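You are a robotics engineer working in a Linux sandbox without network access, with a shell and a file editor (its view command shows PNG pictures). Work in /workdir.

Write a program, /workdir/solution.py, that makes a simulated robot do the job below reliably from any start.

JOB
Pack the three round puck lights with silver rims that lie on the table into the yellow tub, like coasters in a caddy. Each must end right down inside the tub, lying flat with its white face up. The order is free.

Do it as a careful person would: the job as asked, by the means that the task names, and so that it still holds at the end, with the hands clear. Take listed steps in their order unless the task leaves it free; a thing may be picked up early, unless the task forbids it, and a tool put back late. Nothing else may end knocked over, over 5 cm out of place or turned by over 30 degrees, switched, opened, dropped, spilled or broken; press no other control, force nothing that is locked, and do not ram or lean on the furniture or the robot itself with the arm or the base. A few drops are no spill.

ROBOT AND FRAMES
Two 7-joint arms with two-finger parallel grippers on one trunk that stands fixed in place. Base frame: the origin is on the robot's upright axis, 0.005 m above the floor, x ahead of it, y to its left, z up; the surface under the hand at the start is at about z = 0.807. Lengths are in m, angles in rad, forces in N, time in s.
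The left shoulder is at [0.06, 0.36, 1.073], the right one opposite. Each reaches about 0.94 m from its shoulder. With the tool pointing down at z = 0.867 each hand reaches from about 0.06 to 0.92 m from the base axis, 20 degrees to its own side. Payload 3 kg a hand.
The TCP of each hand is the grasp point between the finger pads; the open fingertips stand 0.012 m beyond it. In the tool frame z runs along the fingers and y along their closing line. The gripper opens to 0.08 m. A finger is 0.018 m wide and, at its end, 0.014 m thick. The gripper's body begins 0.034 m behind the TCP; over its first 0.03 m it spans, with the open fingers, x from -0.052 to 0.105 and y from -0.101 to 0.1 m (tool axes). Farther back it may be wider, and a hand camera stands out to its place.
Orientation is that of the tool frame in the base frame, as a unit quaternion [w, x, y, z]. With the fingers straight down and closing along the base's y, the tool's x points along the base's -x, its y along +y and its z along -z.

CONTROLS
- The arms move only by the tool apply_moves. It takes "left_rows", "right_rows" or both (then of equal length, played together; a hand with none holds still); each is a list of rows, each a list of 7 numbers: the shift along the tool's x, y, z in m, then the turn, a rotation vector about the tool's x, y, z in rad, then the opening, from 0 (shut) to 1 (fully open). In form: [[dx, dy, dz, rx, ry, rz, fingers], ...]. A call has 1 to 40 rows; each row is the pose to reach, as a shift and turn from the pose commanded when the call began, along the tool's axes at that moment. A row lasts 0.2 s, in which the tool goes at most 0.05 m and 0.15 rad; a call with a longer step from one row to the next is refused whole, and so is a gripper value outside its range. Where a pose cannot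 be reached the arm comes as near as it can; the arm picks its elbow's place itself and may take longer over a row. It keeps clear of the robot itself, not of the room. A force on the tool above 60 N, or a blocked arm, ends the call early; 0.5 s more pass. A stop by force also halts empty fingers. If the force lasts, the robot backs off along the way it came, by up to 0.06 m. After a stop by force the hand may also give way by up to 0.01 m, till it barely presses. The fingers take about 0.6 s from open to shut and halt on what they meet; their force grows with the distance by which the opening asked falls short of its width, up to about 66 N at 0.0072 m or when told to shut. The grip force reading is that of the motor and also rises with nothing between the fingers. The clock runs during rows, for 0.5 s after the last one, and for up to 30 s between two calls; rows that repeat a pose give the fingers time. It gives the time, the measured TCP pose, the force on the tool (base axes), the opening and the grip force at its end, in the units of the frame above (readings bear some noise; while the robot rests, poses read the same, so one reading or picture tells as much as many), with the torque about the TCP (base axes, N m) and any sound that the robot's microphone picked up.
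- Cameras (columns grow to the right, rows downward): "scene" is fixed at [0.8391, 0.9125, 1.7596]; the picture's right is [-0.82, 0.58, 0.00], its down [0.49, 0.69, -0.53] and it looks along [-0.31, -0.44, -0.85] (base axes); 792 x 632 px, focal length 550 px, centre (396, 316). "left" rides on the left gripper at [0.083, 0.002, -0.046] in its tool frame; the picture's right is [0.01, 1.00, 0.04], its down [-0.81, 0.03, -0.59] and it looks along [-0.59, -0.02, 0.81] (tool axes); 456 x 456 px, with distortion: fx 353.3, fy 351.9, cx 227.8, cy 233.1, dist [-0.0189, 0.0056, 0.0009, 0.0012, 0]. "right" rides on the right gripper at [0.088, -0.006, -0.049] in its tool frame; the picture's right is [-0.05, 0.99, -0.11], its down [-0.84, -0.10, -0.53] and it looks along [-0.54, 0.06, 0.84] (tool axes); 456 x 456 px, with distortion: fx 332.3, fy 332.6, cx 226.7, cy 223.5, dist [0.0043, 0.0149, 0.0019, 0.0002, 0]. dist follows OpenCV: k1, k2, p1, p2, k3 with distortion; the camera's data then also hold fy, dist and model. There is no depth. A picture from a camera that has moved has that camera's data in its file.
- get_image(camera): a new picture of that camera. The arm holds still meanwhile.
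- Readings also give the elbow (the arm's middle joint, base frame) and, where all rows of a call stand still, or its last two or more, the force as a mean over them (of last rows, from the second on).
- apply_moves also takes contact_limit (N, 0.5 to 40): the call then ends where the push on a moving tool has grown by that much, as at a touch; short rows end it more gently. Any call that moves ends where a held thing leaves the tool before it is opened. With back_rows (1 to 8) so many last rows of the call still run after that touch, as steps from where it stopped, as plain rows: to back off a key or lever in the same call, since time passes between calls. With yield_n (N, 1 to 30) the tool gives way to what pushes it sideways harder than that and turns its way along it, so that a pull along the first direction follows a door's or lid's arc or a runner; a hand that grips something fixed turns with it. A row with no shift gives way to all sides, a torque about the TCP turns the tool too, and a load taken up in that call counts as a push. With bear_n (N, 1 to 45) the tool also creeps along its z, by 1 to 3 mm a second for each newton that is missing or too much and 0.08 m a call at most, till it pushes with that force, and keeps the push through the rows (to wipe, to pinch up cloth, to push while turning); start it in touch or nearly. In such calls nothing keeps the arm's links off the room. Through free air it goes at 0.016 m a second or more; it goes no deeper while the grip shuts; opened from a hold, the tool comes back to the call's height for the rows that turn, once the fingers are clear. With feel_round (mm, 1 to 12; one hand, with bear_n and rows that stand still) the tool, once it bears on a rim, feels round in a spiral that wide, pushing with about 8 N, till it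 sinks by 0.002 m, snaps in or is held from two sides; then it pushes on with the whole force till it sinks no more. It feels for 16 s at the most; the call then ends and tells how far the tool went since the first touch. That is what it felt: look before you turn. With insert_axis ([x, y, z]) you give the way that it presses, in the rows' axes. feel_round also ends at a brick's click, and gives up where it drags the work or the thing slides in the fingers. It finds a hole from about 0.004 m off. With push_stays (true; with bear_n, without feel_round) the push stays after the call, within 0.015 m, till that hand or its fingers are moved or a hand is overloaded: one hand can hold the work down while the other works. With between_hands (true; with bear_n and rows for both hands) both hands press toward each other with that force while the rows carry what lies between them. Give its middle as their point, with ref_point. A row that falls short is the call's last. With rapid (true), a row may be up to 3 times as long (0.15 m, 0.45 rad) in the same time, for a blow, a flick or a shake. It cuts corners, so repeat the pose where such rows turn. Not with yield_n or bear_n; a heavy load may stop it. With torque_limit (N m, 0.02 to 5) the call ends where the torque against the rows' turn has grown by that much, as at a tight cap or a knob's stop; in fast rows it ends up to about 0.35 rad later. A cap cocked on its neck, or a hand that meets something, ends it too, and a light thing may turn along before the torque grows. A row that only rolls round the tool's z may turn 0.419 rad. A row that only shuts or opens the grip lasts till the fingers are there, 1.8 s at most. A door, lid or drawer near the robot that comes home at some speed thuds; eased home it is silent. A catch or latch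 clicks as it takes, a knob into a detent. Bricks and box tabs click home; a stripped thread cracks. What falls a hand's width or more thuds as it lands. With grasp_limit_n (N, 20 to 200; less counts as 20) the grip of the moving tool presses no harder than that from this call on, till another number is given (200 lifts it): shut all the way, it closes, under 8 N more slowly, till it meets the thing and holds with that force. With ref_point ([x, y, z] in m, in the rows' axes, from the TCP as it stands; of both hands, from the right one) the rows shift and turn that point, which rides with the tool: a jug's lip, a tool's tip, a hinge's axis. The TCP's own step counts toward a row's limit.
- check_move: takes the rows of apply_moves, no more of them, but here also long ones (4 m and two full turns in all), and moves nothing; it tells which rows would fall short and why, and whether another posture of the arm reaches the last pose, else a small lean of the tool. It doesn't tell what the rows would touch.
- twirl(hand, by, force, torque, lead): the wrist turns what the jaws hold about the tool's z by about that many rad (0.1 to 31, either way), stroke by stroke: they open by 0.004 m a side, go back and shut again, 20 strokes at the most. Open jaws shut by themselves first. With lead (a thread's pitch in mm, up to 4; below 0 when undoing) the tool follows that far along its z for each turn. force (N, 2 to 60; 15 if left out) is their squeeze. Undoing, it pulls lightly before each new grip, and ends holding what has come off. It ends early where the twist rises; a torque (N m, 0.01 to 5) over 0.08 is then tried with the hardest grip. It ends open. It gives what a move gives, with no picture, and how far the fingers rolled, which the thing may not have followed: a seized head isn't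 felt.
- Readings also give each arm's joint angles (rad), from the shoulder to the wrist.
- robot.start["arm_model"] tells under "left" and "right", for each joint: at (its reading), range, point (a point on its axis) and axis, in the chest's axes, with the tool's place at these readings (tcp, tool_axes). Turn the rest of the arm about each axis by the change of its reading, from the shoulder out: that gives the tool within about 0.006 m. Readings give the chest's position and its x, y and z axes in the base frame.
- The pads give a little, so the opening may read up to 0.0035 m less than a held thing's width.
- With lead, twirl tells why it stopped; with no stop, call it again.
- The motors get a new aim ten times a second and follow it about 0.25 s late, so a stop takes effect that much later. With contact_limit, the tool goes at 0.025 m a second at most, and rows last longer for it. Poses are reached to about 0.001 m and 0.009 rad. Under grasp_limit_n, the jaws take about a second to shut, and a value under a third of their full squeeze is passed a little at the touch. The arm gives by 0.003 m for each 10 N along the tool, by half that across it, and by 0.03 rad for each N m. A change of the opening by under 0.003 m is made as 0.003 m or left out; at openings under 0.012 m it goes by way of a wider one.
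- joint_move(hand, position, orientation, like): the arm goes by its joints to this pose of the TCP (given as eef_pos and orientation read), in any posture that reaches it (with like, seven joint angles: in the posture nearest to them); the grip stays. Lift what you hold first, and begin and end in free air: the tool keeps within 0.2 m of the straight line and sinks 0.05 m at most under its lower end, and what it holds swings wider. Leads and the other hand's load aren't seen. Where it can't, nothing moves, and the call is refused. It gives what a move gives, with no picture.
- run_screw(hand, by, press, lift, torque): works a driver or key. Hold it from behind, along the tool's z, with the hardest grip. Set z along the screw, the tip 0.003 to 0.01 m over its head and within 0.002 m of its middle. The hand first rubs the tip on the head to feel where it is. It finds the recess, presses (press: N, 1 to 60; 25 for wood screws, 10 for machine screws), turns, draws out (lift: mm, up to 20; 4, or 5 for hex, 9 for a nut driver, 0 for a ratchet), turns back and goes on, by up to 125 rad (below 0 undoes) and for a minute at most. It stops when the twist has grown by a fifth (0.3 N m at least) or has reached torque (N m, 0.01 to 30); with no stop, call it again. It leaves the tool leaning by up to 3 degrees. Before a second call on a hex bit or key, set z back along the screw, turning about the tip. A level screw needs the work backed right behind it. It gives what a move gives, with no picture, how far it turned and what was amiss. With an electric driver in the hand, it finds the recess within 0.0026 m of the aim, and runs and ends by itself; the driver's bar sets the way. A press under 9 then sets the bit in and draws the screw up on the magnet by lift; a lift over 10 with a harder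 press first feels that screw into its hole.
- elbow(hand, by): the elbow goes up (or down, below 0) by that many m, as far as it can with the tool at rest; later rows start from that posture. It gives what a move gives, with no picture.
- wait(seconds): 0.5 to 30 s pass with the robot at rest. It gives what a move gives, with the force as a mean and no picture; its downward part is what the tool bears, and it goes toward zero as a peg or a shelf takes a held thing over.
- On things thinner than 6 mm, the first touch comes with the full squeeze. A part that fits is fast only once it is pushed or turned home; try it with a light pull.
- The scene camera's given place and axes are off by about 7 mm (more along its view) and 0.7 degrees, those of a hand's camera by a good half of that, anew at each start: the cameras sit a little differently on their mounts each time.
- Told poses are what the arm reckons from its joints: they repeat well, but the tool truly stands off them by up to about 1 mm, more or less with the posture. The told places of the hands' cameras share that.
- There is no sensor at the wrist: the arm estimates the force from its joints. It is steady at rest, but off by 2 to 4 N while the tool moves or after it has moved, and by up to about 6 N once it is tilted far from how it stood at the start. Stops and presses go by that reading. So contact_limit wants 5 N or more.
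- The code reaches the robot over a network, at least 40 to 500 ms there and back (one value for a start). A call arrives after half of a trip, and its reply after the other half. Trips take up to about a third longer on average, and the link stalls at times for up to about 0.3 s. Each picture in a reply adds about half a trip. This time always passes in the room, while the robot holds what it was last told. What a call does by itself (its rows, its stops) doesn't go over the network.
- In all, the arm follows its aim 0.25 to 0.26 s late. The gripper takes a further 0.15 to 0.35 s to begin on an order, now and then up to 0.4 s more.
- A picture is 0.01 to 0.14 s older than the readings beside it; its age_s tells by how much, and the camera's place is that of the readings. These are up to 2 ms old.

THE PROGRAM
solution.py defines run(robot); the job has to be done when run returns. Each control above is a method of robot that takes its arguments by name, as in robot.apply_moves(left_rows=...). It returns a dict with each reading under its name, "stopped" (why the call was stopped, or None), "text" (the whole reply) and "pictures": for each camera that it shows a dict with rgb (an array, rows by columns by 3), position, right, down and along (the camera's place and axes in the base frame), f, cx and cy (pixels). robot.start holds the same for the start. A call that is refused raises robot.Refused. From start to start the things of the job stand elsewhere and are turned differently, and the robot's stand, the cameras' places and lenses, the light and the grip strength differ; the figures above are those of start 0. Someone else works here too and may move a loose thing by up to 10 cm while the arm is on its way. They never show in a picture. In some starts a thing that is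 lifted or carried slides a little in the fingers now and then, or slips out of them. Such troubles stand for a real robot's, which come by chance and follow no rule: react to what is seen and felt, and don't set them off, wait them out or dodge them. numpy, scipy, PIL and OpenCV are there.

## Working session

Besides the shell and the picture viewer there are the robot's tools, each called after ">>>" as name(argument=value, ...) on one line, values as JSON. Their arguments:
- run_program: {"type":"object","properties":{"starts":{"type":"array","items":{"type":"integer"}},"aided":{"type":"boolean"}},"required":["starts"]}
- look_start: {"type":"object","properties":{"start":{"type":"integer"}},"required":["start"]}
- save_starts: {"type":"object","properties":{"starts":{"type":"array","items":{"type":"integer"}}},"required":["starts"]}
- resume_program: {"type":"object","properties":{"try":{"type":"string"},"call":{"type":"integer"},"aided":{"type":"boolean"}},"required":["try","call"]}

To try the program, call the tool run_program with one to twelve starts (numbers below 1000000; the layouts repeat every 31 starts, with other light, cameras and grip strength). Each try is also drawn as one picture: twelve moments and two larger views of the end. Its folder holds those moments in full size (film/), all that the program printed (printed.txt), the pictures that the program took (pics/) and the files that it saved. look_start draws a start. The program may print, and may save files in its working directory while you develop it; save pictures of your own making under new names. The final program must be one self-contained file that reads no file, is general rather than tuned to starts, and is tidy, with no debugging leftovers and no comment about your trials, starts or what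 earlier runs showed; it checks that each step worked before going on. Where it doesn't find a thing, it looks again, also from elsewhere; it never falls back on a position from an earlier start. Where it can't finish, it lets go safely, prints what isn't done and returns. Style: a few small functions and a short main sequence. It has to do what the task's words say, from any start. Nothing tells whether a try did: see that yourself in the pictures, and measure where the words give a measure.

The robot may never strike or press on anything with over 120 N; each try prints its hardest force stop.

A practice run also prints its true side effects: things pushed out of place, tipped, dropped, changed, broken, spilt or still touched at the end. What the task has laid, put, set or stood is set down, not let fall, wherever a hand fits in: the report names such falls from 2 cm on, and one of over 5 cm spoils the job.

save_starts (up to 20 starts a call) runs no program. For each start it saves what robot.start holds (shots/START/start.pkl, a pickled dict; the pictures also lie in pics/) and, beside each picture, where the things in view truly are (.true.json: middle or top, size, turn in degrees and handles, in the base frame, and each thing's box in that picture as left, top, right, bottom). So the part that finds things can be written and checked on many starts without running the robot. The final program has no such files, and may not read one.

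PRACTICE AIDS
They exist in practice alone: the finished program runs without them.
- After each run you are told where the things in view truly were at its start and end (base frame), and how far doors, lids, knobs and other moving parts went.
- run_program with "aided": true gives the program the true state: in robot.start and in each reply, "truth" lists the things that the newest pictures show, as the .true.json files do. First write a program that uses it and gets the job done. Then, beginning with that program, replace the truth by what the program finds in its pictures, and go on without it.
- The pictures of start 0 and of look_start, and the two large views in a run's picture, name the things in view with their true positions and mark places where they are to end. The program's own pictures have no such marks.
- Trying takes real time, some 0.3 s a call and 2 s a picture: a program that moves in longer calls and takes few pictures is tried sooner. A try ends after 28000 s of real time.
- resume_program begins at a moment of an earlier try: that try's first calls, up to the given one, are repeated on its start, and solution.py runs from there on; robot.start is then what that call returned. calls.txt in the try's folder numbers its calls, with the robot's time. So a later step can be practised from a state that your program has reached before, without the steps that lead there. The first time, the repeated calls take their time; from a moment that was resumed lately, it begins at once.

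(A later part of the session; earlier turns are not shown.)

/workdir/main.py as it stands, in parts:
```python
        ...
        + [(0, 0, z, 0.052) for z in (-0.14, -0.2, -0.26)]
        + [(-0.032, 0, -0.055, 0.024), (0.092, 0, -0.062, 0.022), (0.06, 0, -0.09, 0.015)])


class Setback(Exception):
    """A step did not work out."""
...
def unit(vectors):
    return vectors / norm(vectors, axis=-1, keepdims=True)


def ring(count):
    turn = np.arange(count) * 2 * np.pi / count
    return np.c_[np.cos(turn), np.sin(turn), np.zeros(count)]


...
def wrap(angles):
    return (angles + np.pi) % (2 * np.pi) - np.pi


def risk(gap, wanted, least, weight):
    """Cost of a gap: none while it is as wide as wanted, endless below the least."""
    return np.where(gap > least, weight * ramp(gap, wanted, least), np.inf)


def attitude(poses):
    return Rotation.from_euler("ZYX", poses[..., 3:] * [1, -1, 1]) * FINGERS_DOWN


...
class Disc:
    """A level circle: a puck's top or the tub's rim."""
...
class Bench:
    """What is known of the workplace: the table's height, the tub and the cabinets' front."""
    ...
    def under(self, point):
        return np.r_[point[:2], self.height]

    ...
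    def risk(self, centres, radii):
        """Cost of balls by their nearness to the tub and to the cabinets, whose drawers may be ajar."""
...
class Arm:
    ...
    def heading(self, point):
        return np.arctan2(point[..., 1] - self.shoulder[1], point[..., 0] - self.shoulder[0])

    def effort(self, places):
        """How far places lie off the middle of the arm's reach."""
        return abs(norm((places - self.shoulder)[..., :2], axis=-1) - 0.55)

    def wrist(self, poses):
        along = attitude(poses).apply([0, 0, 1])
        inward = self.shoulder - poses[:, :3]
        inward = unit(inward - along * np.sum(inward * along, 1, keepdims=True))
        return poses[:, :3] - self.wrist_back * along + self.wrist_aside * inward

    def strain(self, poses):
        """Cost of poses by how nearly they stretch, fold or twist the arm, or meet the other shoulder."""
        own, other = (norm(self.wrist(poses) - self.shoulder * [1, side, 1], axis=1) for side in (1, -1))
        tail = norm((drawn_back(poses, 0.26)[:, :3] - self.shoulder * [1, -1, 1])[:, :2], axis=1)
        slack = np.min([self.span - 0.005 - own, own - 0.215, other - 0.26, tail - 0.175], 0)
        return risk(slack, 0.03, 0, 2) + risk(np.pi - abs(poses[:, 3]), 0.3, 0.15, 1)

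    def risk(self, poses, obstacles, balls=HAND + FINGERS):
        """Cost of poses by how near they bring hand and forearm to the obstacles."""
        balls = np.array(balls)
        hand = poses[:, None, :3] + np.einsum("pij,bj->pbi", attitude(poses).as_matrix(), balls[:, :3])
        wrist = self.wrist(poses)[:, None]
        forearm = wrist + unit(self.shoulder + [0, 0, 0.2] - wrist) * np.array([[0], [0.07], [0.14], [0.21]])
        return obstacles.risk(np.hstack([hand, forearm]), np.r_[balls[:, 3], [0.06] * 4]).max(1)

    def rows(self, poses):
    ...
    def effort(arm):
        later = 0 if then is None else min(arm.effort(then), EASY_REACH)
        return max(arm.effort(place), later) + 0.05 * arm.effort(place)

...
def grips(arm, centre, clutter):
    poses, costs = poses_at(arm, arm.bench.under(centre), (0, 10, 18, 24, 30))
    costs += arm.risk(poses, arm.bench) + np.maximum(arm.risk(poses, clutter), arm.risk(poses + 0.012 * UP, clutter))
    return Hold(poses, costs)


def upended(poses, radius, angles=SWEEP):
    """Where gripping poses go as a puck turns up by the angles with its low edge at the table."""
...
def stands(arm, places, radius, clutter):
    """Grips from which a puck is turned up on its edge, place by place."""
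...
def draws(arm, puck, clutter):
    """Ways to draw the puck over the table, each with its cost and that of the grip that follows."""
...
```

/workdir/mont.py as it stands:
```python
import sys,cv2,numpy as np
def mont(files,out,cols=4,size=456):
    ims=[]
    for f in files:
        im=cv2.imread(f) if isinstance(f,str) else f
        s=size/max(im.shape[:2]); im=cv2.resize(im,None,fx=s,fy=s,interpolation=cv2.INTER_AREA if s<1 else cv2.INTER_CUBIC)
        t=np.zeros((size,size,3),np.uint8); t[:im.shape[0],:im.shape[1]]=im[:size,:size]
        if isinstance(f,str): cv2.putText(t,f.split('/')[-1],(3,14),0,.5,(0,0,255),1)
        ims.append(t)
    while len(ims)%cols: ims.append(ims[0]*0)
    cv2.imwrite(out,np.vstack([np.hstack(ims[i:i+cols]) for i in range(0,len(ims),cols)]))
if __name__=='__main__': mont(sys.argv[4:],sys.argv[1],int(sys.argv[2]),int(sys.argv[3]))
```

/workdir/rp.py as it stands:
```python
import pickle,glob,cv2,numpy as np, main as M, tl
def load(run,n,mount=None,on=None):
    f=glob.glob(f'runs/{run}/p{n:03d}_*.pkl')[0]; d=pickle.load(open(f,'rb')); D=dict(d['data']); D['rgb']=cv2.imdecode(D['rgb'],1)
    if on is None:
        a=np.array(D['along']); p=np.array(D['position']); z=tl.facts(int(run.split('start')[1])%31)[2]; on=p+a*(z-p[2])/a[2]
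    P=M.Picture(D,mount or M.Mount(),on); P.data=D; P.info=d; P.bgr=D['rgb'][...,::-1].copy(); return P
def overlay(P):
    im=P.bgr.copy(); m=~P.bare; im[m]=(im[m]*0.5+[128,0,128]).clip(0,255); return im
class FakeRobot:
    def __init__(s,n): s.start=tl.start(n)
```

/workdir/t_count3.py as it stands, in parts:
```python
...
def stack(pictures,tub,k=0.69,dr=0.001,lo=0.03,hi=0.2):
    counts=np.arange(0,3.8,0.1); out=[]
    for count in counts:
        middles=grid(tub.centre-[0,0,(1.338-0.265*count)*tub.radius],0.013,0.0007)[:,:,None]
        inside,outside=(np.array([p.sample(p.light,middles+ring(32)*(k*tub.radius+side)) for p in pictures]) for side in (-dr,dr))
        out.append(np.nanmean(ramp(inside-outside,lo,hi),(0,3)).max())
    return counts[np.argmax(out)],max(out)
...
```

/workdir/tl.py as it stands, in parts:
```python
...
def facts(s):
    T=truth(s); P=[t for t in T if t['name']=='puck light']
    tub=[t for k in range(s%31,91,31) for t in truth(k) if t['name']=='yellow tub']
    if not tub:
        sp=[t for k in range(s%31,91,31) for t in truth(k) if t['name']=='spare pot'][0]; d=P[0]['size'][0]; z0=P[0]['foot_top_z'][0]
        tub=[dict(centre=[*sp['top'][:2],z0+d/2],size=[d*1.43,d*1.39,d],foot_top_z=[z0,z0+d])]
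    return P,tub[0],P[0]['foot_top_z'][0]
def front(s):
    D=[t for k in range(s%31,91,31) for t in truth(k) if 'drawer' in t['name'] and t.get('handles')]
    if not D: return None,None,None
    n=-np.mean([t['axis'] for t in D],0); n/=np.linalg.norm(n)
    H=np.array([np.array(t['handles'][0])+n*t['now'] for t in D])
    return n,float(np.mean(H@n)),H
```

View /workdir/v/a.png

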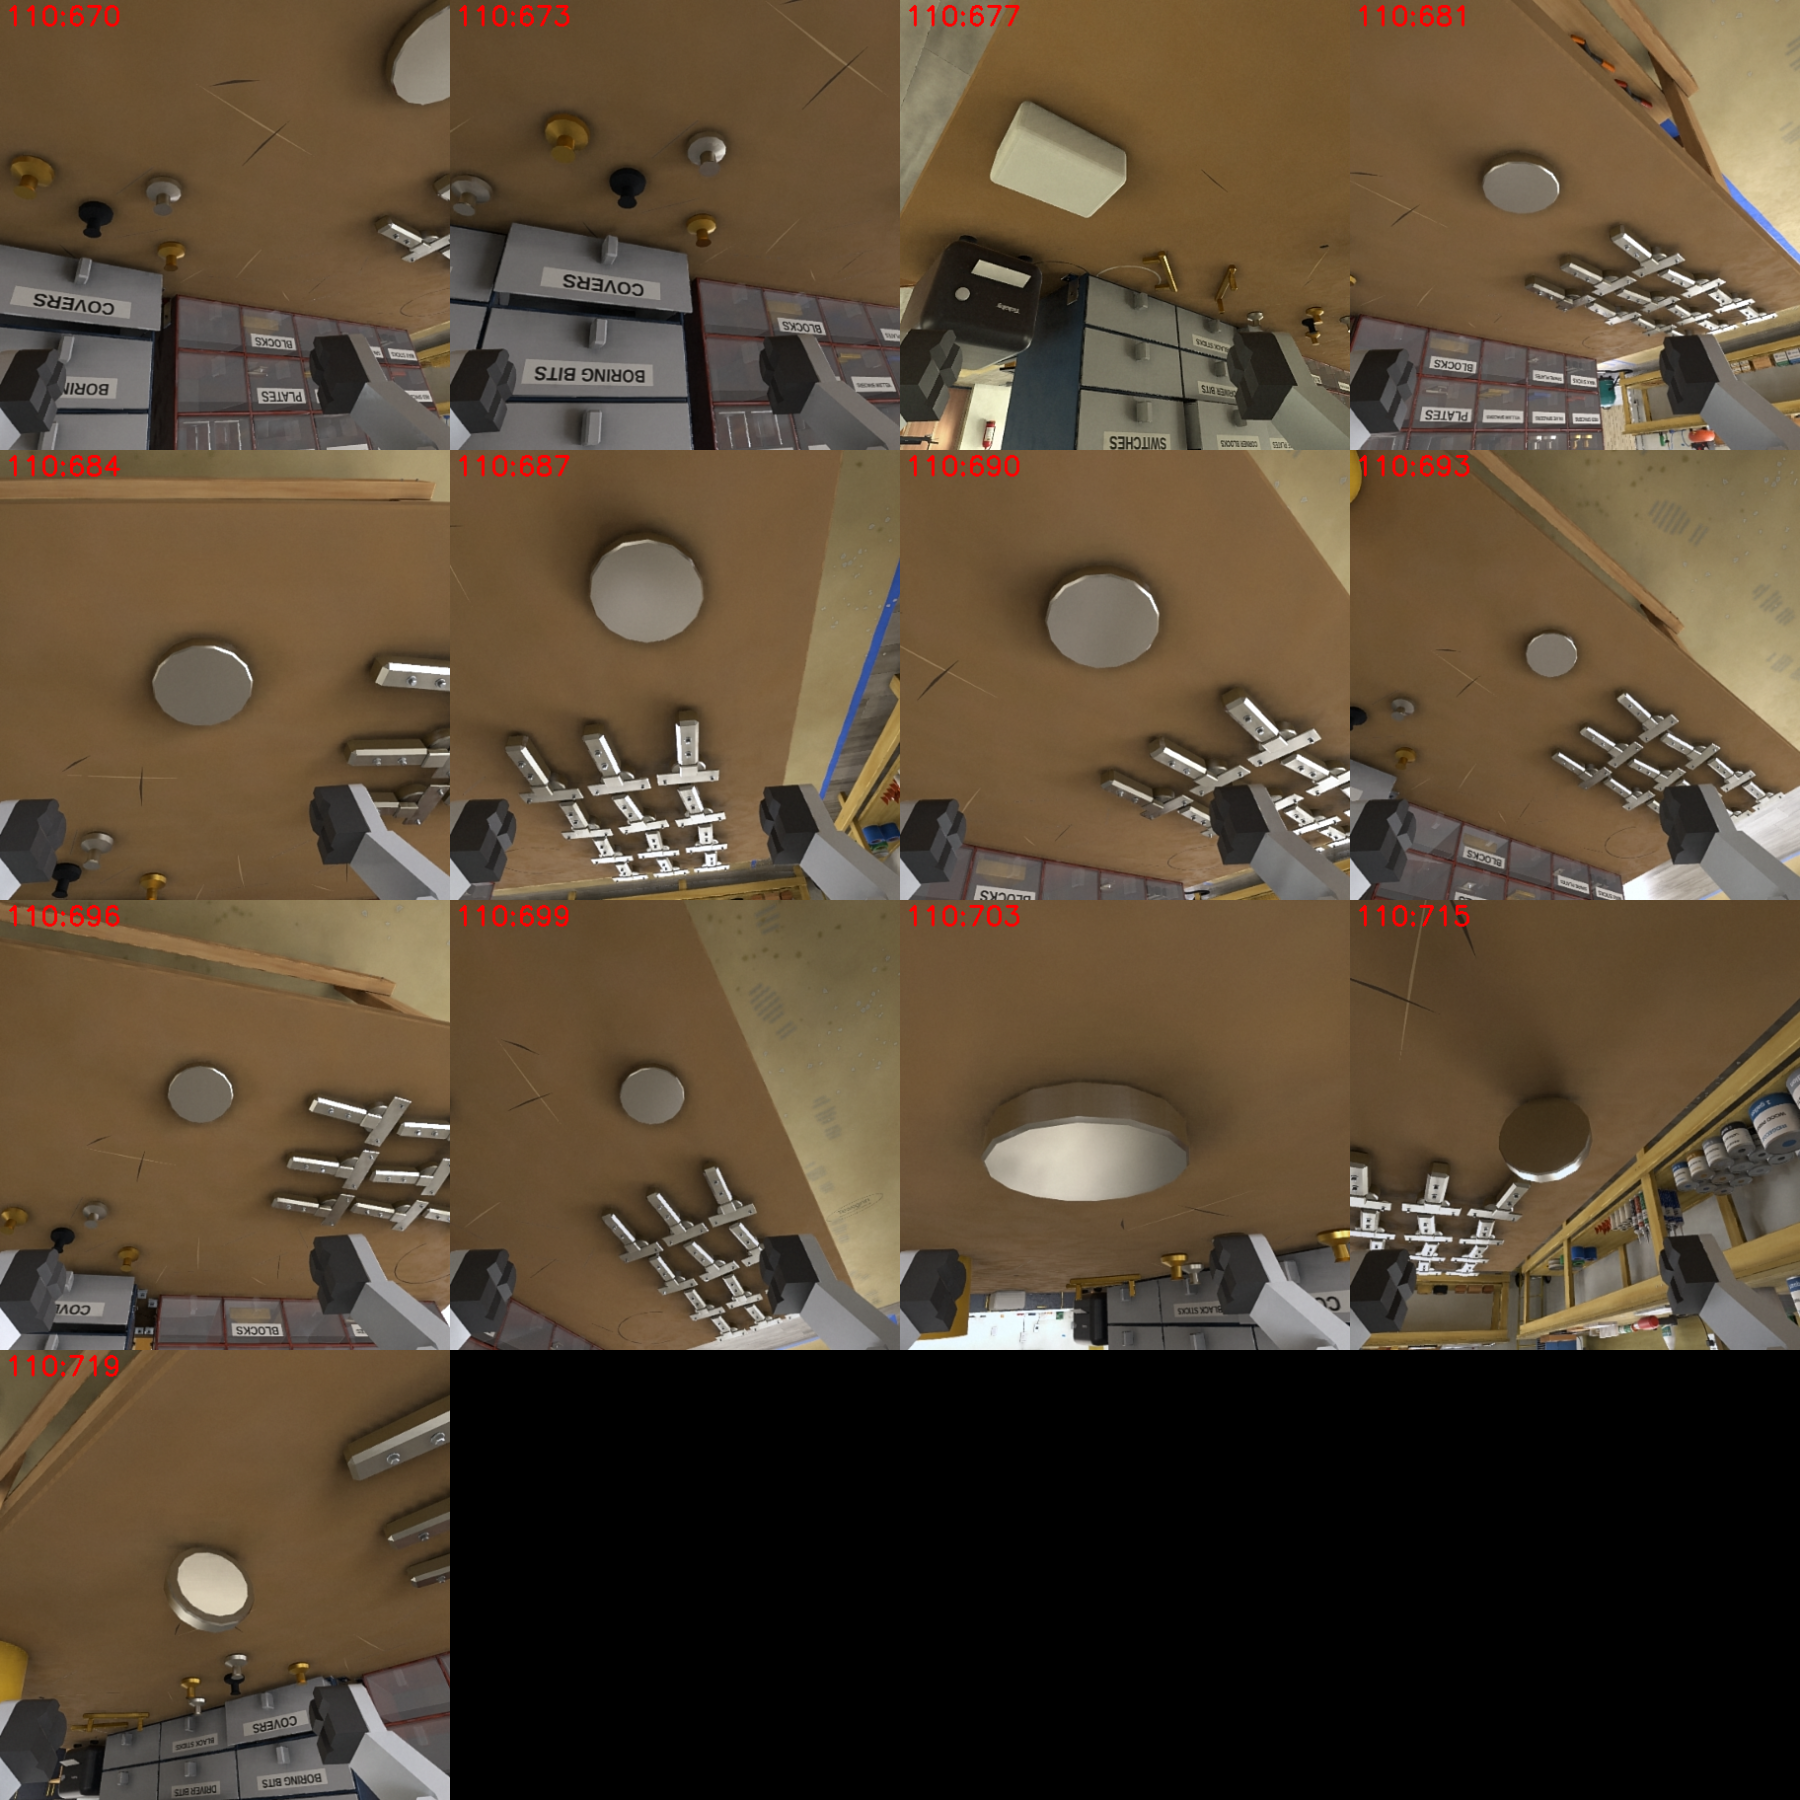

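```bash
cd /workdir && cat fk.py tl.py; ls runs/035_start110/film; grep -c leant runs/*/printed.txt | grep -v ':0'
```

```text
import numpy as np, tl
from scipy.spatial.transform import Rotation as R
S=tl.start(4)
def fk(side,q):
    m=S['arm_model'][side]; P=np.array(m['point']+[m['tcp']],float); A=np.array(m['axis'],float)
    for i in range(7):
        r=R.from_rotvec(A[i]*(q[i]-m['at'][i])); P[i+1:]=P[i]+r.apply(P[i+1:]-P[i])
        if i<6: A[i+1:]=r.apply(A[i+1:])
    return P+S['chest position'],A
if __name__=='__main__':
    np.set_printoptions(precision=3,suppress=True)
    print(S['arm_model']['right'])
    print(fk('right',[-2.053, -1.58, 1.904, 2.091, 1.117, 0.283, -2.409])[0])
import json,pickle,glob,numpy as np
def truth(s):
    out=[]
    for c in ('scene','left','right'):
        for t in json.load(open(f'shots/{s}/pics/000_{c}.true.json'))['things']:
            key=(t['name'],tuple(t.get('centre',t.get('top'))))
            if key not in [ (o['name'],tuple(o.get('centre',o.get('top')))) for o in out]: out.append(t)
    return out
def start(s): return pickle.load(open(f'shots/{s}/start.pkl','rb'))
def proj(p,X):
    d=np.asarray(X,float)-p['position']; z=d@np.array(p['along'])
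    return np.stack([p['cx']+p['f']*(d@np.array(p['right']))/z, p['cy']+p.get('fy',p['f'])*(d@np.array(p['down']))/z],-1)
def facts(s):
    T=truth(s); P=[t for t in T if t['name']=='puck light']
    tub=[t for k in range(s%31,91,31) for t in truth(k) if t['name']=='yellow tub']
    if not tub:
        sp=[t for k in range(s%31,91,31) for t in truth(k) if t['name']=='spare pot'][0]; d=P[0]['size'][0]; z0=P[0]['foot_top_z'][0]
        tub=[dict(centre=[*sp['top'][:2],z0+d/2],size=[d*1.43,d*1.39,d],foot_top_z=[z0,z0+d])]
    return P,tub[0],P[0]['foot_top_z'][0]
def front(s):
    D=[t for k in range(s%31,91,31) for t in truth(k) if 'drawer' in t['name'] and t.get('handles')]
    if not D: return None,None,None
    n=-np.mean([t['axis'] for t in D],0); n/=np.linalg.norm(n)
    H=np.array([np.array(t['handles'][0])+n*t['now'] for t in D])
    return n,float(np.mean(H@n)),H
00_0s.png
01_49s.png
02_96s.png
03_159s.png
04_259s.png
05_398s.png
06_559s.png
07_677s.png
08_810s.png
09_1019s.png
10_1257s.png
11_1454s.png
runs/027_start4/printed.txt:3
runs/035_start110/printed.txt:1
```

View /workdir/runs/035_start110/film.png

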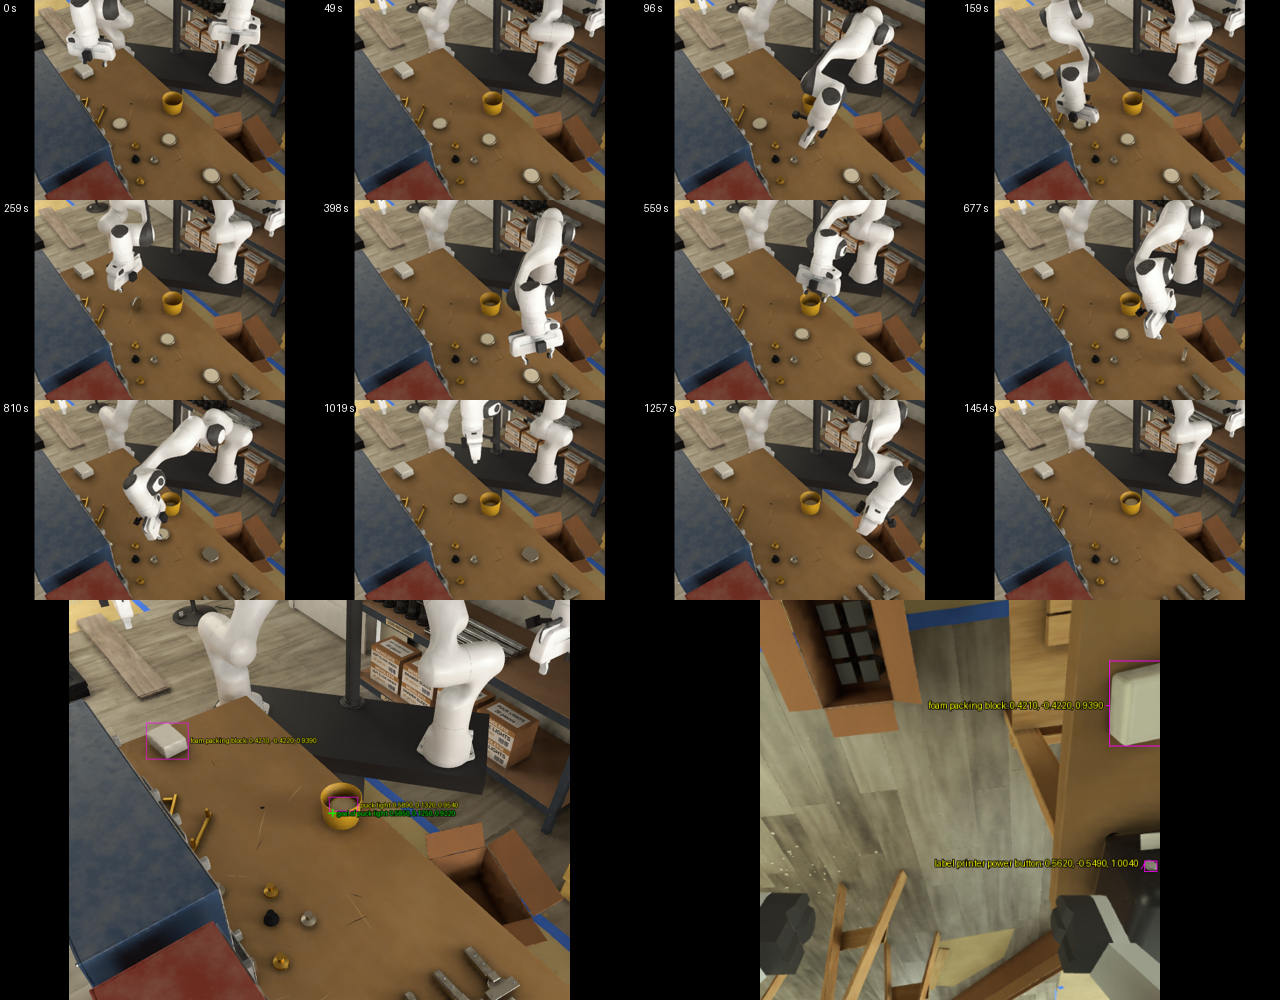

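```bash
cd /workdir && cat > t_fore.py <<'E'
import numpy as np, fk, main as M, rp, tl
np.set_printoptions(precision=3,suppress=True)
P,A=fk.fk('left',[0.419, 0.906, -0.255, 1.225, -0.962, 1.304, -1.103]); print(P); print(A)
b=M.Bench(0.9176); b.tub=M.Disc(np.array([0.592,0.127,0.9176+0.071]),0.05)
a=M.Arm(rp.FakeRobot(4),'left',b)
pose=np.array([0.8174, 0.3496, 0.9357, -1.7601, 0.454 , 0.0016]); end=M.upended(pose,0.035)[-1:]
print(end,a.wrist(end),a.risk(end,b),a.shoulder,a.wrist_aside,a.wrist_back)
E
python3 t_fore.py; grep -n -m3 "t=" runs/035_start110/printed.txt | cut -c1-200; grep "triangulate.*tub" runs/035_start110/printed.txt | cut -c1-130 | tail -4
```

```text
[[0.06  0.36  1.073]
 [0.06  0.36  1.073]
 [0.287 0.259 1.268]
 [0.341 0.258 1.205]
 [0.706 0.187 1.079]
 [0.706 0.187 1.079]
 [0.798 0.249 0.997]
 [0.815 0.337 0.953]]
[[ 0.     0.    -1.   ]
 [ 0.407  0.914  0.   ]
 [-0.719  0.32  -0.617]
 [ 0.252  0.947  0.198]
 [-0.853  0.12   0.508]
 [ 0.519  0.298  0.801]
 [-0.172 -0.882  0.439]]
[[ 0.815  0.338  0.953 -1.76  -1.117  0.002]] [[0.694 0.175 1.049]] [0.] [0.06  0.36  1.073] 0.08798796026769232 0.20705276
1:      #1 t=2.7 l [0.2396, 0.5739, 1.2115] F [1.3, -1.5, 1.3] op 0.0802 q [-0.393, -0.941, -0.295, 2.449, -0.234, 1.613, 0.297] 
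2:      #2 t=4.0 l [0.2398, 0.5748, 1.2118] F [1.3, -0.1, 0.7] op 0.0802 q [-0.508, -0.915, -0.227, 2.45, -0.18, 1.595, 0.223] 
3:      #3 t=8.0 r [0.2395, -0.5747, 1.2114] F [1.7, 1.1, -0.3] op 0.0802 q [-0.333, -0.956, -0.33, 2.447, -0.265, 1.621, 0.328] 
  > triangulate #542-542 ('tub', array([0.5909, 0.1245, 0.9791]), 0.0519, 'cost 0.4', array([-0.0006, -0.0025, -0.0034,  0.0007, -
  > triangulate #664-664 ('tub', array([0.592 , 0.1261, 0.9839]), 0.0505, 'cost 0.1', array([-0.0007, -0.0012, -0.0039,  0.0001,  
  > triangulate #763-763 ('tub', array([0.584 , 0.1224, 0.9844]), 0.0503, 'cost 0.3', array([-0.0007, -0.001 , -0.0039,  0.0007,  
  > triangulate #849-849 ('tub', array([0.5845, 0.1242, 0.9853]), 0.0502, 'cost 0.5', array([-0.0006, -0.0008, -0.0041,  0.0005,  
```

```bash
cd /workdir && python3 -c "
import cv2
from mont import mont
mont([cv2.imread('runs/035_start110/film/'+f) for f in ('03_159s.png','05_398s.png','07_677s.png','10_1257s.png')],'v/a.png',2,700)"
```

```text
(no output)
```

View /workdir/v/a.png

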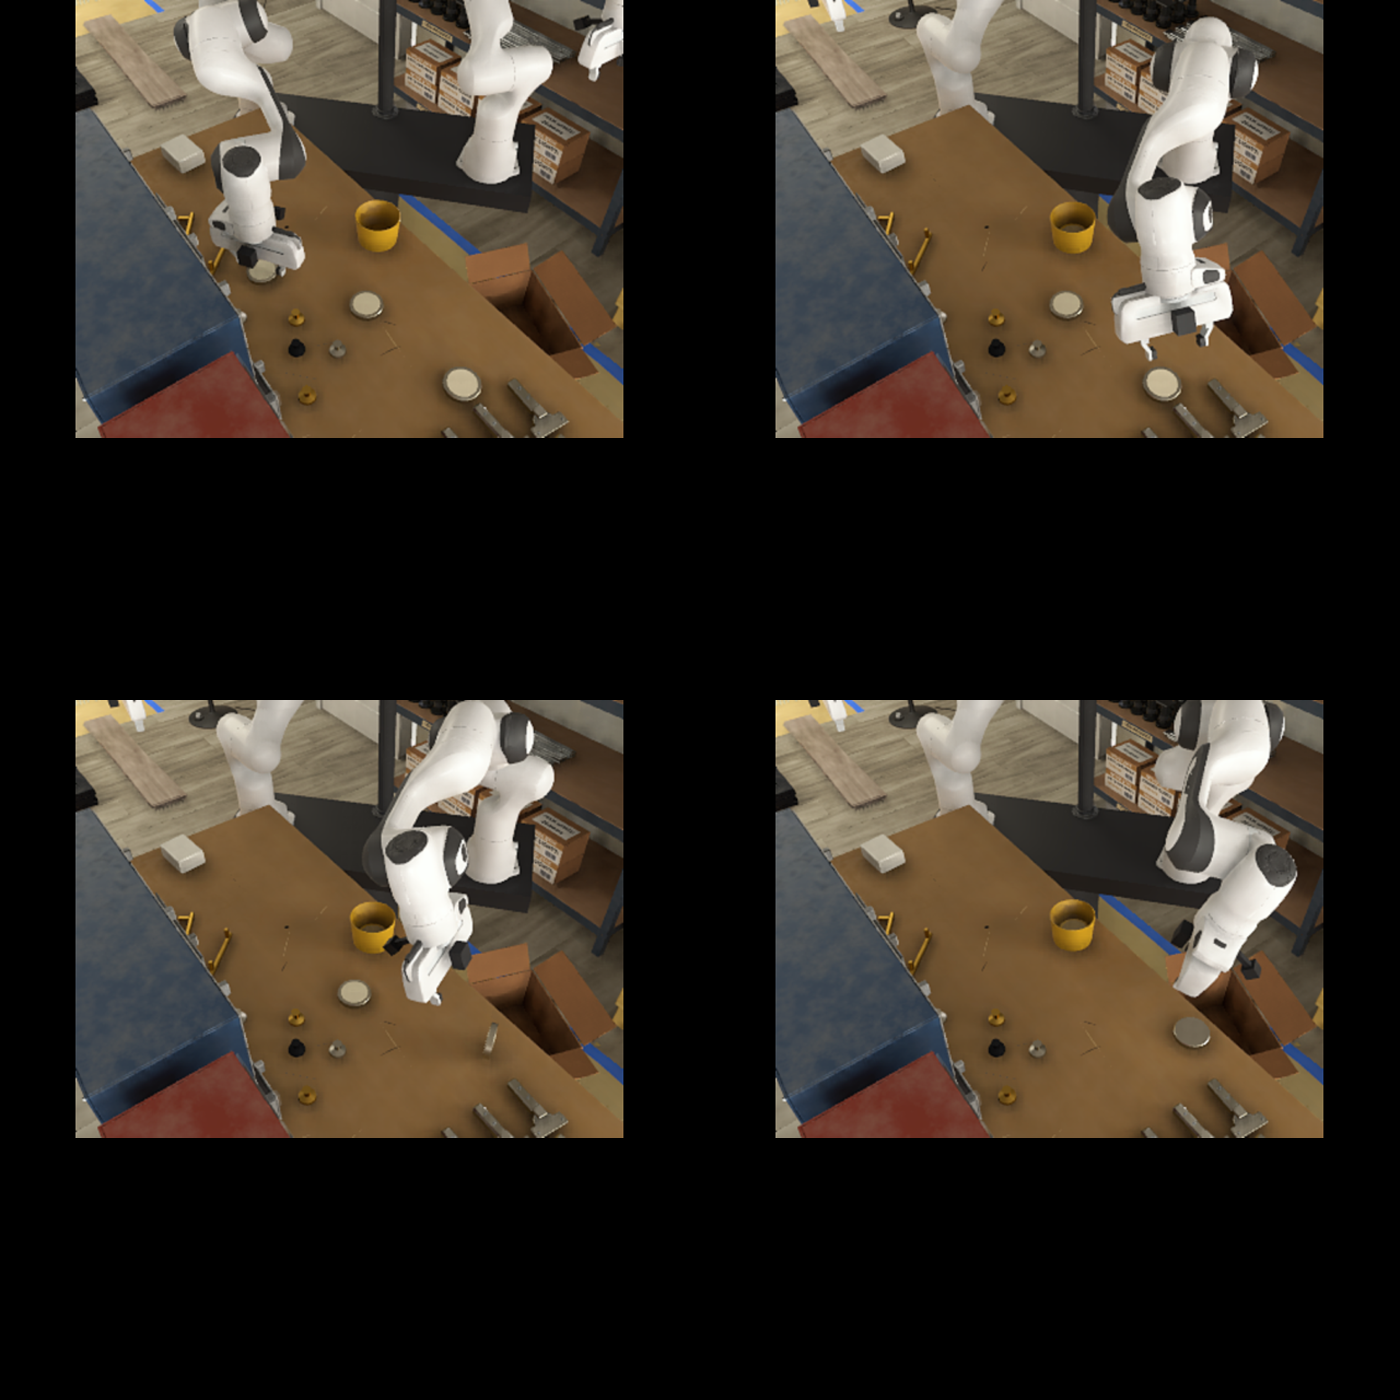

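```bash
cd /workdir && cat > t_fore.py <<'E'
import numpy as np, fk, main as M, rp, tl, glob, re, pickle
np.set_printoptions(precision=3,suppress=True,linewidth=200)
D=[]
for f in sorted(glob.glob('runs/03[1-9]*/printed.txt')):
    L=open(f).read().split('\n')
    for i,l in enumerate(L):
        if '> stand_up' in l:
            j=max(k for k in range(i) if '> pick' in L[k])
            pose=np.array(eval(re.search(r'array\((\[.*?\])',L[j]).group(1))); table=float(re.search(r'table ([\d.]+)',L[j]).group(1))
            m=re.search(r't=\S+ (\w) (\[.*?\]).* op (\S+) q (\[.*?\])',L[j+2]); 
            side={'l':'left','r':'right'}[m.group(1)]; q=eval(m.group(4)); pos=eval(m.group(2))
            end=np.r_[pos,pose[3],pose[4]-np.pi/2,0]
            D.append((f[5:-12],side,end,q,table))
pickle.dump(D,open('fore.pkl','wb'))
rows=[]
for f,side,end,q,table in D:
    P,A=fk.fk(side,q); a=M.Arm(rp.FakeRobot(4),side,M.Bench(table))
    sg=np.sign(a.shoulder[1]); A0=fk.fk(side,[0,0,0,1.5,0,1.5,0])[1][5]
    ax=A[5]*np.sign(A0[1])*-sg
    rows.append((np.degrees(M.wrap(end[3]-a.heading(end)))*sg,np.linalg.norm((end[:3]-a.shoulder)[:2]),P[4][2]-table,ax[2],(P[4]+0.08*ax)[2]-0.052-table,A[4][2],*(a.wrist(end[None])[0]-P[4])))
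rows=np.array(rows); print(len(rows)); print(rows[np.argsort(rows[:,4])][:45]); print(rows[np.argsort(rows[:,4])][-10:])
E
python3 t_fore.py
```

```text
122
[[-108.613    0.381    0.128   -0.894    0.005   -0.408    0.015   -0.004    0.028]
 [ -98.675    0.482    0.16    -0.844    0.041    0.536   -0.      -0.001   -0.001]
 [ -99.308    0.765    0.159   -0.806    0.043    0.488   -0.01    -0.013   -0.028]
 [ -99.156    0.756    0.162   -0.801    0.046    0.508   -0.011   -0.013   -0.03 ]
 [ -99.52     0.752    0.162   -0.761    0.049    0.603   -0.013   -0.012   -0.027]
 [ -99.152    0.737    0.164   -0.777    0.05     0.601   -0.015   -0.002   -0.024]
 [ -99.118    0.766    0.164   -0.769    0.05     0.569   -0.013   -0.009   -0.025]
 [-109.372    0.729    0.166   -0.771    0.053    0.616   -0.017   -0.016   -0.04 ]
 [-119.207    0.694    0.168   -0.742    0.057    0.665   -0.015   -0.023   -0.048]
 [ -98.73     0.703    0.171   -0.721    0.061    0.675   -0.019   -0.009   -0.029]
 [-109.456    0.621    0.172   -0.728    0.062    0.685   -0.01    -0.026   -0.045]
 [-119.208    0.713    0.172   -0.724    0.062    0.679   -0.03     0.006   -0.053]
 [-108.659    0.612    0.173   -0.726    0.063    0.687   -0.003   -0.027   -0.045]
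 [ -98.864    0.694    0.171   -0.686    0.064    0.707   -0.022   -0.009   -0.033]
 [-119.332    0.714    0.171   -0.686    0.064    0.71    -0.027    0.01    -0.043]
 [-109.234    0.719    0.174   -0.702    0.066    0.711   -0.026    0.002   -0.038]
 [-108.828    0.717    0.175   -0.701    0.067    0.71    -0.025    0.004   -0.036]
 [-109.001    0.576    0.175   -0.677    0.068    0.7     -0.009   -0.024   -0.034]
 [-108.847    0.721    0.176   -0.688    0.069    0.72    -0.025   -0.009   -0.039]
 [-109.004    0.718    0.177   -0.679    0.071    0.724   -0.029    0.006   -0.041]
 [ -98.903    0.64     0.178   -0.678    0.072    0.688   -0.029    0.002   -0.044]
 [-129.223    0.622    0.179   -0.684    0.072    0.653   -0.014   -0.034   -0.064]
 [-108.867    0.604    0.176   -0.632    0.073   -0.759   -0.013    0.028   -0.042]
 [-109.507    0.706    0.179   -0.662    0.074    0.738   -0.031    0.004   -0.043]
 [ -89.042    0.56     0.181   -0.662    0.076    0.702   -0.023   -0.018   -0.039]
 [-108.686    0.608    0.181   -0.627    0.079    0.767   -0.025    0.022   -0.041]
 [-129.119    0.636    0.181   -0.634    0.079   -0.766   -0.04    -0.009   -0.067]
 [-119.202    0.665    0.18    -0.61     0.079    0.787   -0.038   -0.008   -0.053]
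 [-119.074    0.665    0.18    -0.612    0.079    0.782   -0.037   -0.009   -0.052]
 [ -88.901    0.594    0.183   -0.64     0.08     0.754   -0.025    0.005   -0.031]
 [-108.966    0.607    0.182   -0.594    0.083    0.797   -0.025    0.026   -0.044]
 [ -98.608    0.567    0.186   -0.607    0.085    0.757   -0.037    0.007   -0.048]
 [ -98.353    0.588    0.185   -0.575    0.087    0.816   -0.029    0.018   -0.039]
 [-118.68     0.476    0.187   -0.598    0.088    0.796   -0.039    0.018   -0.063]
 [ -98.788    0.455    0.185   -0.563    0.088    0.785   -0.029   -0.028   -0.052]
 [-118.318    0.458    0.186   -0.566    0.089   -0.821   -0.041   -0.018   -0.062]
 [-118.571    0.46     0.186   -0.566    0.089   -0.821   -0.04    -0.02    -0.063]
 [-118.669    0.46     0.187   -0.568    0.09    -0.82    -0.04    -0.02    -0.063]
 [-118.583    0.459    0.187   -0.569    0.09    -0.82    -0.041   -0.018   -0.063]
 [ -98.459    0.476    0.189   -0.549    0.093    0.796   -0.04     0.011   -0.052]
 [-118.865    0.45     0.19    -0.55     0.094    0.83    -0.022   -0.04    -0.062]
 [ -98.526    0.438    0.189   -0.526    0.095    0.808   -0.043    0.007   -0.052]
 [-118.524    0.413    0.191   -0.538    0.095    0.837   -0.035   -0.031   -0.062]
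 [ -98.237    0.482    0.19    -0.529    0.096    0.815   -0.041    0.009   -0.05 ]
 [ -98.268    0.435    0.19    -0.519    0.097    0.814   -0.043    0.008   -0.052]]
[[119.229   0.6     0.179   0.658   0.18    0.725  -0.036  -0.009  -0.06 ]
 [108.969   0.721   0.176   0.705   0.18    0.705  -0.023   0.013  -0.037]
 [139.035   0.452   0.189   0.546   0.18   -0.827  -0.043  -0.023  -0.07 ]
 [139.329   0.638   0.176   0.701   0.18   -0.695  -0.027  -0.026  -0.069]
 [ 98.541   0.436   0.191   0.529   0.181   0.814  -0.043  -0.005  -0.051]
 [ 99.286   0.651   0.184   0.62    0.181   0.77    0.001   0.032  -0.039]
 [ 88.993   0.63    0.179   0.679   0.181   0.715   0.005   0.022  -0.028]
 [ 79.31    0.666   0.179   0.695   0.182   0.491  -0.025   0.001  -0.033]
 [118.853   0.705   0.177   0.737   0.184  -0.657   0.001  -0.03   -0.054]
 [ 98.597   0.383   0.195   0.547   0.186   0.791  -0.041  -0.011  -0.052]]
```

```bash
cd /workdir && cat > t_fore2.py <<'E'
import numpy as np, fk, main as M, rp, tl, glob, re, pickle
from numpy.linalg import norm
np.set_printoptions(precision=3,suppress=True,linewidth=200)
D=pickle.load(open('fore.pkl','rb'))
arms={s:M.Arm(rp.FakeRobot(4),s,M.Bench(0.8)) for s in ('left','right')}
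# also all picks and views
E=[]
for f in sorted(glob.glob('runs/03[45]*/p*_[lr]*.pkl'))[::3]:
    d=pickle.load(open(f,'rb')); s=d['cam']; r=d['reply']
    a=arms[s]; a.reply=r; E.append((f,s,a.pose,r[s+'_joint angles'],0))
for name,S in (('stand',D),('views',E)):
  for lift in (0.2,0.4,0.5,0.6,0.7):
    err=[]
    for f,side,end,q,table in S:
        P,A=fk.fk(side,q); a=arms[side]; sg=np.sign(a.shoulder[1]); A0=fk.fk(side,[0,0,0,1.5,0,1.5,0])[1][5]
        ax=A[5]*np.sign(A0[1])*-sg
        along=M.attitude(end).apply([0,0,1]); aim=a.shoulder+[0,0,lift]
        back=end[:3]-a.wrist_back*along
        aside=M.unit(np.cross(along,aim-back)); w=back+a.wrist_aside*np.cross(aside,along)
        b=w-0.08*sg*aside
        err.append((norm(w-P[4]),norm(b-P[4]-0.08*ax),(b-P[4]-0.08*ax)[2]))
    err=np.array(err); print(name,lift,np.percentile(err,[2,50,90,98],axis=0).T.ravel(), S[err[:,2].argmax()][0])
E
python3 t_fore2.py; cat t_cost.py t_stand.py
```

```text
stand 0.2 [ 0.004  0.031  0.044  0.053  0.006  0.042  0.06   0.072 -0.058 -0.013  0.001  0.01 ] 035_start55
stand 0.4 [ 0.002  0.012  0.024  0.034  0.002  0.016  0.032  0.045 -0.03  -0.001  0.005  0.01 ] 035_start55
stand 0.5 [ 0.001  0.007  0.023  0.028  0.001  0.009  0.031  0.037 -0.022  0.     0.008  0.016] 035_start55
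stand 0.6 [ 0.001  0.007  0.021  0.032  0.001  0.009  0.028  0.043 -0.016  0.002  0.013  0.024] 035_start55
stand 0.7 [ 0.001  0.012  0.025  0.038  0.002  0.016  0.034  0.05  -0.009  0.004  0.02   0.03 ] 035_start55
views 0.2 [ 0.     0.006  0.017  0.028  0.     0.007  0.023  0.037 -0.008 -0.     0.001  0.005] runs/035_start24/p364_right.pkl
views 0.4 [ 0.     0.005  0.016  0.025  0.     0.007  0.022  0.034 -0.005  0.     0.002  0.006] runs/035_start24/p364_right.pkl
views 0.5 [ 0.     0.005  0.016  0.028  0.     0.007  0.022  0.038 -0.005  0.     0.002  0.008] runs/035_start24/p364_right.pkl
views 0.6 [ 0.     0.005  0.018  0.029  0.     0.007  0.024  0.04  -0.005  0.     0.002  0.01 ] runs/035_start24/p364_right.pkl
views 0.7 [ 0.     0.005  0.019  0.033  0.     0.007  0.026  0.044 -0.005  0.     0.003  0.012] runs/035_start24/p364_right.pkl
import sys
from rp import *
np.set_printoptions(precision=3,suppress=True,linewidth=200)
run=sys.argv[1]; s=int(run.split('start')[1])
P,tub,z=tl.facts(s%31); n,fr,H=tl.front(s)
print('true front',np.degrees(np.arctan2(n[1],n[0])),fr, 'z',z)
for t in tl.truth(s):
    if 'drawer' in t['name']: print(t['name'],t.get('now'),t.get('handles'))
b=M.Bench(0.9125); a=np.radians(-40); b.ahead=np.array([np.cos(a),np.sin(a),0]); b.front=0.728
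b.tub=M.Disc(np.r_[tub['centre'][:2],tub['foot_top_z'][1]],tub['size'][0]/2)
arm=M.Arm(FakeRobot(s),'left',b)
for first in map(int,sys.argv[2:]):
    pics=[load(run,first+3*k,arm.mount,[0.92,0.08,b.height]) for k in range(4)]
    ds=[M.spot(p,M.PUCK,np.array([0.92,0.08,b.height+0.012])) for p in pics]
    puck=M.triangulate(pics,ds,M.PUCK); cl=M.Clutter(b,pics,puck)
    print(first,puck,'gap',b.front-puck.centre@b.ahead)
    poses,c0=M.poses_at(arm,b.under(puck.centre),(0,10,18,24,30))
    st=arm.strain(poses); rb=arm.risk(poses,b); rc=np.maximum(arm.risk(poses,cl),arm.risk(poses+0.012*M.UP,cl)); rf=arm.risk(poses,cl,M.FINGERS)
    ok=np.isfinite(st)
    for i in np.argsort(np.minimum(st,20)+np.minimum(rb,20)+np.minimum(rc,20))[:7]:
        print('   ',np.degrees(poses[i,3:]).round(),'base %.2f strain %.2f bench %.2f clutter %.2f fingers %.2f'%(c0[i],st[i],rb[i],rc[i],rf[i]), 'slack %.3f'%(arm.span-np.linalg.norm(arm.wrist(poses[i:i+1])-arm.shoulder)))
    import time; t=time.time(); h=M.choose_hold(arm,puck,cl); print('  CHOICE',h.shift,np.degrees(h.poses[h.costs.argmin(),3:]),h.costs.min(),'then',None if h.shift is None else M.grips(arm,puck.centre+h.shift[:3],cl).costs.min(),'%.1fs'%(time.time()-t))
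import sys
from rp import *
np.set_printoptions(precision=2,suppress=True,linewidth=200)
run='019_start12'; s=12
P,tub,z=tl.facts(s%31)
b=M.Bench(0.832); a=np.radians(6.5); b.ahead=np.array([np.cos(a),np.sin(a),0]); b.front=0.818
b.tub=M.Disc(np.array([0.525,-0.4675,0.895]),0.0436)
arm=M.Arm(FakeRobot(s),'right',b)
pics=[load(run,n,arm.mount,[0.55,-0.7,b.height]) for n in (83,86,89,92,95,98,101)]
puck=M.Disc(np.array([0.5528,-0.778,0.8439]),0.0303)
for sel in (pics[:4],pics):
    cl=M.Clutter(b,sel,puck)
    turns=M.TURNS[abs(M.TURNS)>0.8]
    poses=M.make_poses(b.under(puck.centre),arm.heading(puck.centre)+turns,M.STAND_LEAN)+M.tip_depth(M.STAND_LEAN)*M.UP
    print('turns',np.degrees(turns))
    for ang in (0,30,60,90):
        sw=M.upended(poses,puck,np.radians(ang))
        print(ang,'strain',arm.strain(sw)); print('   bench',arm.risk(sw,b)); print('   clutter',arm.risk(sw,cl))
from mont import mont
mont([overlay(p) for p in pics],'v/a.png',4,350)
```

```bash
cd /workdir && cp main.py main_v4e.py && python3 - <<'E'
s=open('main.py').read()
s=s.replace('''        + [(-0.032, 0, -0.055, 0.024), (0.092, 0, -0.062, 0.022), (0.06, 0, -0.09, 0.015)])
''','''        + [(-0.032, 0, -0.055, 0.024), (0.092, 0, -0.062, 0.022), (0.06, 0, -0.09, 0.015)])
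# The forearm as balls from the wrist: toward the elbow, toward the other arm, radius.
FOREARM = np.array([(back, 0, 0.06) for back in (0, 0.07, 0.14, 0.21)] + [(0, 0.08, 0.05), (0.08, 0.085, 0.035)])
''')
s=s.replace('''    def wrist(self, poses):
        along = attitude(poses).apply([0, 0, 1])
        inward = self.shoulder - poses[:, :3]
        inward = unit(inward - along * np.sum(inward * along, 1, keepdims=True))
        return poses[:, :3] - self.wrist_back * along + self.wrist_aside * inward
''','''    def wrist(self, poses, aim):
        """The wrist's place and the forearm's two axes, if the forearm points back at aim."""
        along = attitude(poses).apply([0, 0, 1])
        axle = unit(np.cross(along, aim - poses[:, :3]))
        wrist = poses[:, :3] - self.wrist_back * along + self.wrist_aside * np.cross(axle, along)
        return wrist, np.stack([unit(aim - wrist), -np.sign(self.shoulder[1]) * axle], 1)
''')
s=s.replace('''        own, other = (norm(self.wrist(poses) - self.shoulder * [1, side, 1], axis=1) for side in (1, -1))
''','''        wrist, _ = self.wrist(poses, self.shoulder)
        own, other = (norm(wrist - self.shoulder * [1, side, 1], axis=1) for side in (1, -1))
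''')
s=s.replace('''        wrist = self.wrist(poses)[:, None]
        forearm = wrist + unit(self.shoulder + [0, 0, 0.2] - wrist) * np.array([[0], [0.07], [0.14], [0.21]])
        return obstacles.risk(np.hstack([hand, forearm]), np.r_[balls[:, 3], [0.06] * 4]).max(1)
''','''        wrist, axes = self.wrist(poses, self.shoulder + [0, 0, 0.45])
        forearm = wrist[:, None] + FOREARM[:, :2] @ axes
        return obstacles.risk(np.hstack([hand, forearm]), np.r_[balls[:, 3], FOREARM[:, 2]]).max(1)
''')
open('main.py','w').write(s)
E
cat > t_cmp.py <<'E'
import numpy as np, main as N, main_v4e as O, rp, tl
np.set_printoptions(precision=1,suppress=True,linewidth=200)
class Free:
    def risk(s,c,r): return np.zeros(c.shape[:-1])
def setup(M,s):
    P,tub,z=tl.facts(s); n,fr,H=tl.front(s)
    b=M.Bench(z)
    if n is not None: b.ahead=n; b.front=fr+0.015
    b.tub=M.Disc(np.r_[tub['centre'][:2],tub['foot_top_z'][1]],tub['size'][0]/2)
    return P,b,[M.Arm(rp.FakeRobot(s),side,b) for side in ('left','right')]
if __name__=='__main__':
  for s in range(31):
    out=[]
    for M in (O,N):
        P,b,arms=setup(M,s); o=[]
        for p in P:
            c=np.array(p['centre']); a=min(arms,key=lambda a:a.effort(c))
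            o+=[M.grips(a,c,Free()).costs.min(),M.stands(a,b.under(c),p['size'][0]/2,Free()).costs.min()]
        out.append(np.minimum(o,99))
    if abs(out[0]-out[1]).max()>0.3: print(s,out[0],out[1])
E
python3 t_cmp.py; python3 - <<'E'
import numpy as np, main as M, rp
b=M.Bench(0.9176); b.tub=M.Disc(np.array([0.592,0.127,0.984]),0.05)
a=M.Arm(rp.FakeRobot(4),'left',b)
pose=np.array([0.8174, 0.3496, 0.9357, -1.7601, 0.454 , 0.0016]); end=M.upended(pose,0.035)
print(a.risk(end,b))
E
```

```text
17 [ 0.1  7.7  0.   0.1  1.  99. ] [ 0.1 99.   0.   0.1  1.  99. ]
[ 0.  0.  0.  0.  0.  0. inf]
```

```bash
cd /workdir && cat > t_around.py <<'E'
import numpy as np, main as M, t_cmp as C, sys
from multiprocessing import Pool
class TubOnly:
    def __init__(s,b): s.b=b
    def risk(s,c,r):
        over=np.maximum(c[...,2]-s.b.height-M.CLUTTER_HEIGHT,0); caps=np.sqrt(np.maximum(r**2-over**2,0))
        gap=np.maximum(np.linalg.norm((c-s.b.tub.centre)[...,:2],axis=-1)-s.b.tub.radius,0)
        return np.where(caps>0,M.risk(gap-caps,0.01,-0.002,2.5),0)
def job(s):
    P,b,arms=C.setup(M,s); r=P[0]['size'][0]/2; o=[]
    for way in M.ring(8):
        c=b.under(b.tub.centre+way*(b.tub.radius+r+float(sys.argv[1])))+[0,0,0.37*r]
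        a=min(arms,key=lambda a:a.effort(c)); cl=TubOnly(b)
        g=M.grips(a,c,cl).costs.min(); d=np.inf
        if g>4: d=min([x[0] for x in M.draws(a,M.Disc(c,r),cl)]+[np.inf])
        o.append('%4.1f/%4.1f'%(g,d) if g>4 else '%4.1f     '%g)
    return s,' '.join(o)
if __name__=='__main__':
    for s,o in Pool(4).imap(job,range(0,31,3)): print('%2d'%s,o)
E
nproc; time python3 t_around.py 0.003; python3 t_around.py 0.025
```

```text
2
 0  inf/ 1.9  4.7/ 1.0  2.4       inf/ inf  7.0/ 1.7  2.0       2.1       inf/ 1.1
 3  inf/ 1.2  2.5       2.3       2.4       2.2       2.4       2.2       2.5     
 6  inf/ 4.2  inf/ 1.7  2.6       2.4       2.2       2.2       2.4       3.0     
 9  inf/ 1.9  inf/ 1.8  2.2       2.4       2.2       2.0       2.3       3.3     
12  inf/ 1.6  3.1       2.5       2.2       2.3       2.4       2.6       inf/ 1.3
15  5.3/ 1.5  2.4       2.2       4.4/ 1.1  2.2       2.4       5.2/ 0.9  inf/ 1.8
18  inf/ 1.6  2.6       2.6       inf/ 4.1  inf/ 2.7  2.6       2.6       inf/ 1.9
21  inf/ 5.2  inf/ 1.7  2.7       2.4       2.2       2.3       7.9/ 2.5  inf/ 7.2
24  inf/ 1.3  2.5       2.2       2.4       2.2       2.0       2.2       inf/ 1.7
27  inf/ 3.0  inf/ 1.8  2.3       2.5       2.2       2.1       3.8       8.2/ 5.4
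30  inf/ inf  6.6/ 2.3  2.4       2.2       2.1       2.2       2.5       inf/ 1.9
 0  inf/ 0.7  1.2       1.0       inf/ inf  3.4       0.6       0.6       2.0     
 3  2.1       1.0       0.7       0.7       0.7       0.9       0.7       0.9     
 6  inf/ 3.1  2.9       1.0       0.8       0.7       0.6       0.9       2.5     
 9  2.9       2.9       0.7       0.6       0.6       0.6       0.8       1.0     
12  2.9       1.1       0.9       0.6       0.8       0.8       1.0       2.9     
15  1.2       0.9       0.6       1.0       0.6       0.9       1.2       inf/ 0.8
18  4.1/ 0.7  1.1       1.2       inf/ 2.5  inf/ 2.6  1.1       1.0       inf/ 0.6
21  6.8/ 4.0  3.0       1.0       0.8       0.6       0.6       7.5/ 2.0  inf/ 8.7
24  2.4       1.0       0.6       0.9       0.7       0.6       0.7       inf/ 0.7
27  5.9/ 2.0  3.2       0.7       0.8       0.6       0.6       3.5       5.2/ 3.0
30  7.9/ 9.3  6.5/ 1.0  0.8       0.7       0.6       0.6       0.9       7.8/ 1.1
real	0m16.115s
user	0m31.293s
sys	0m0.130s
```

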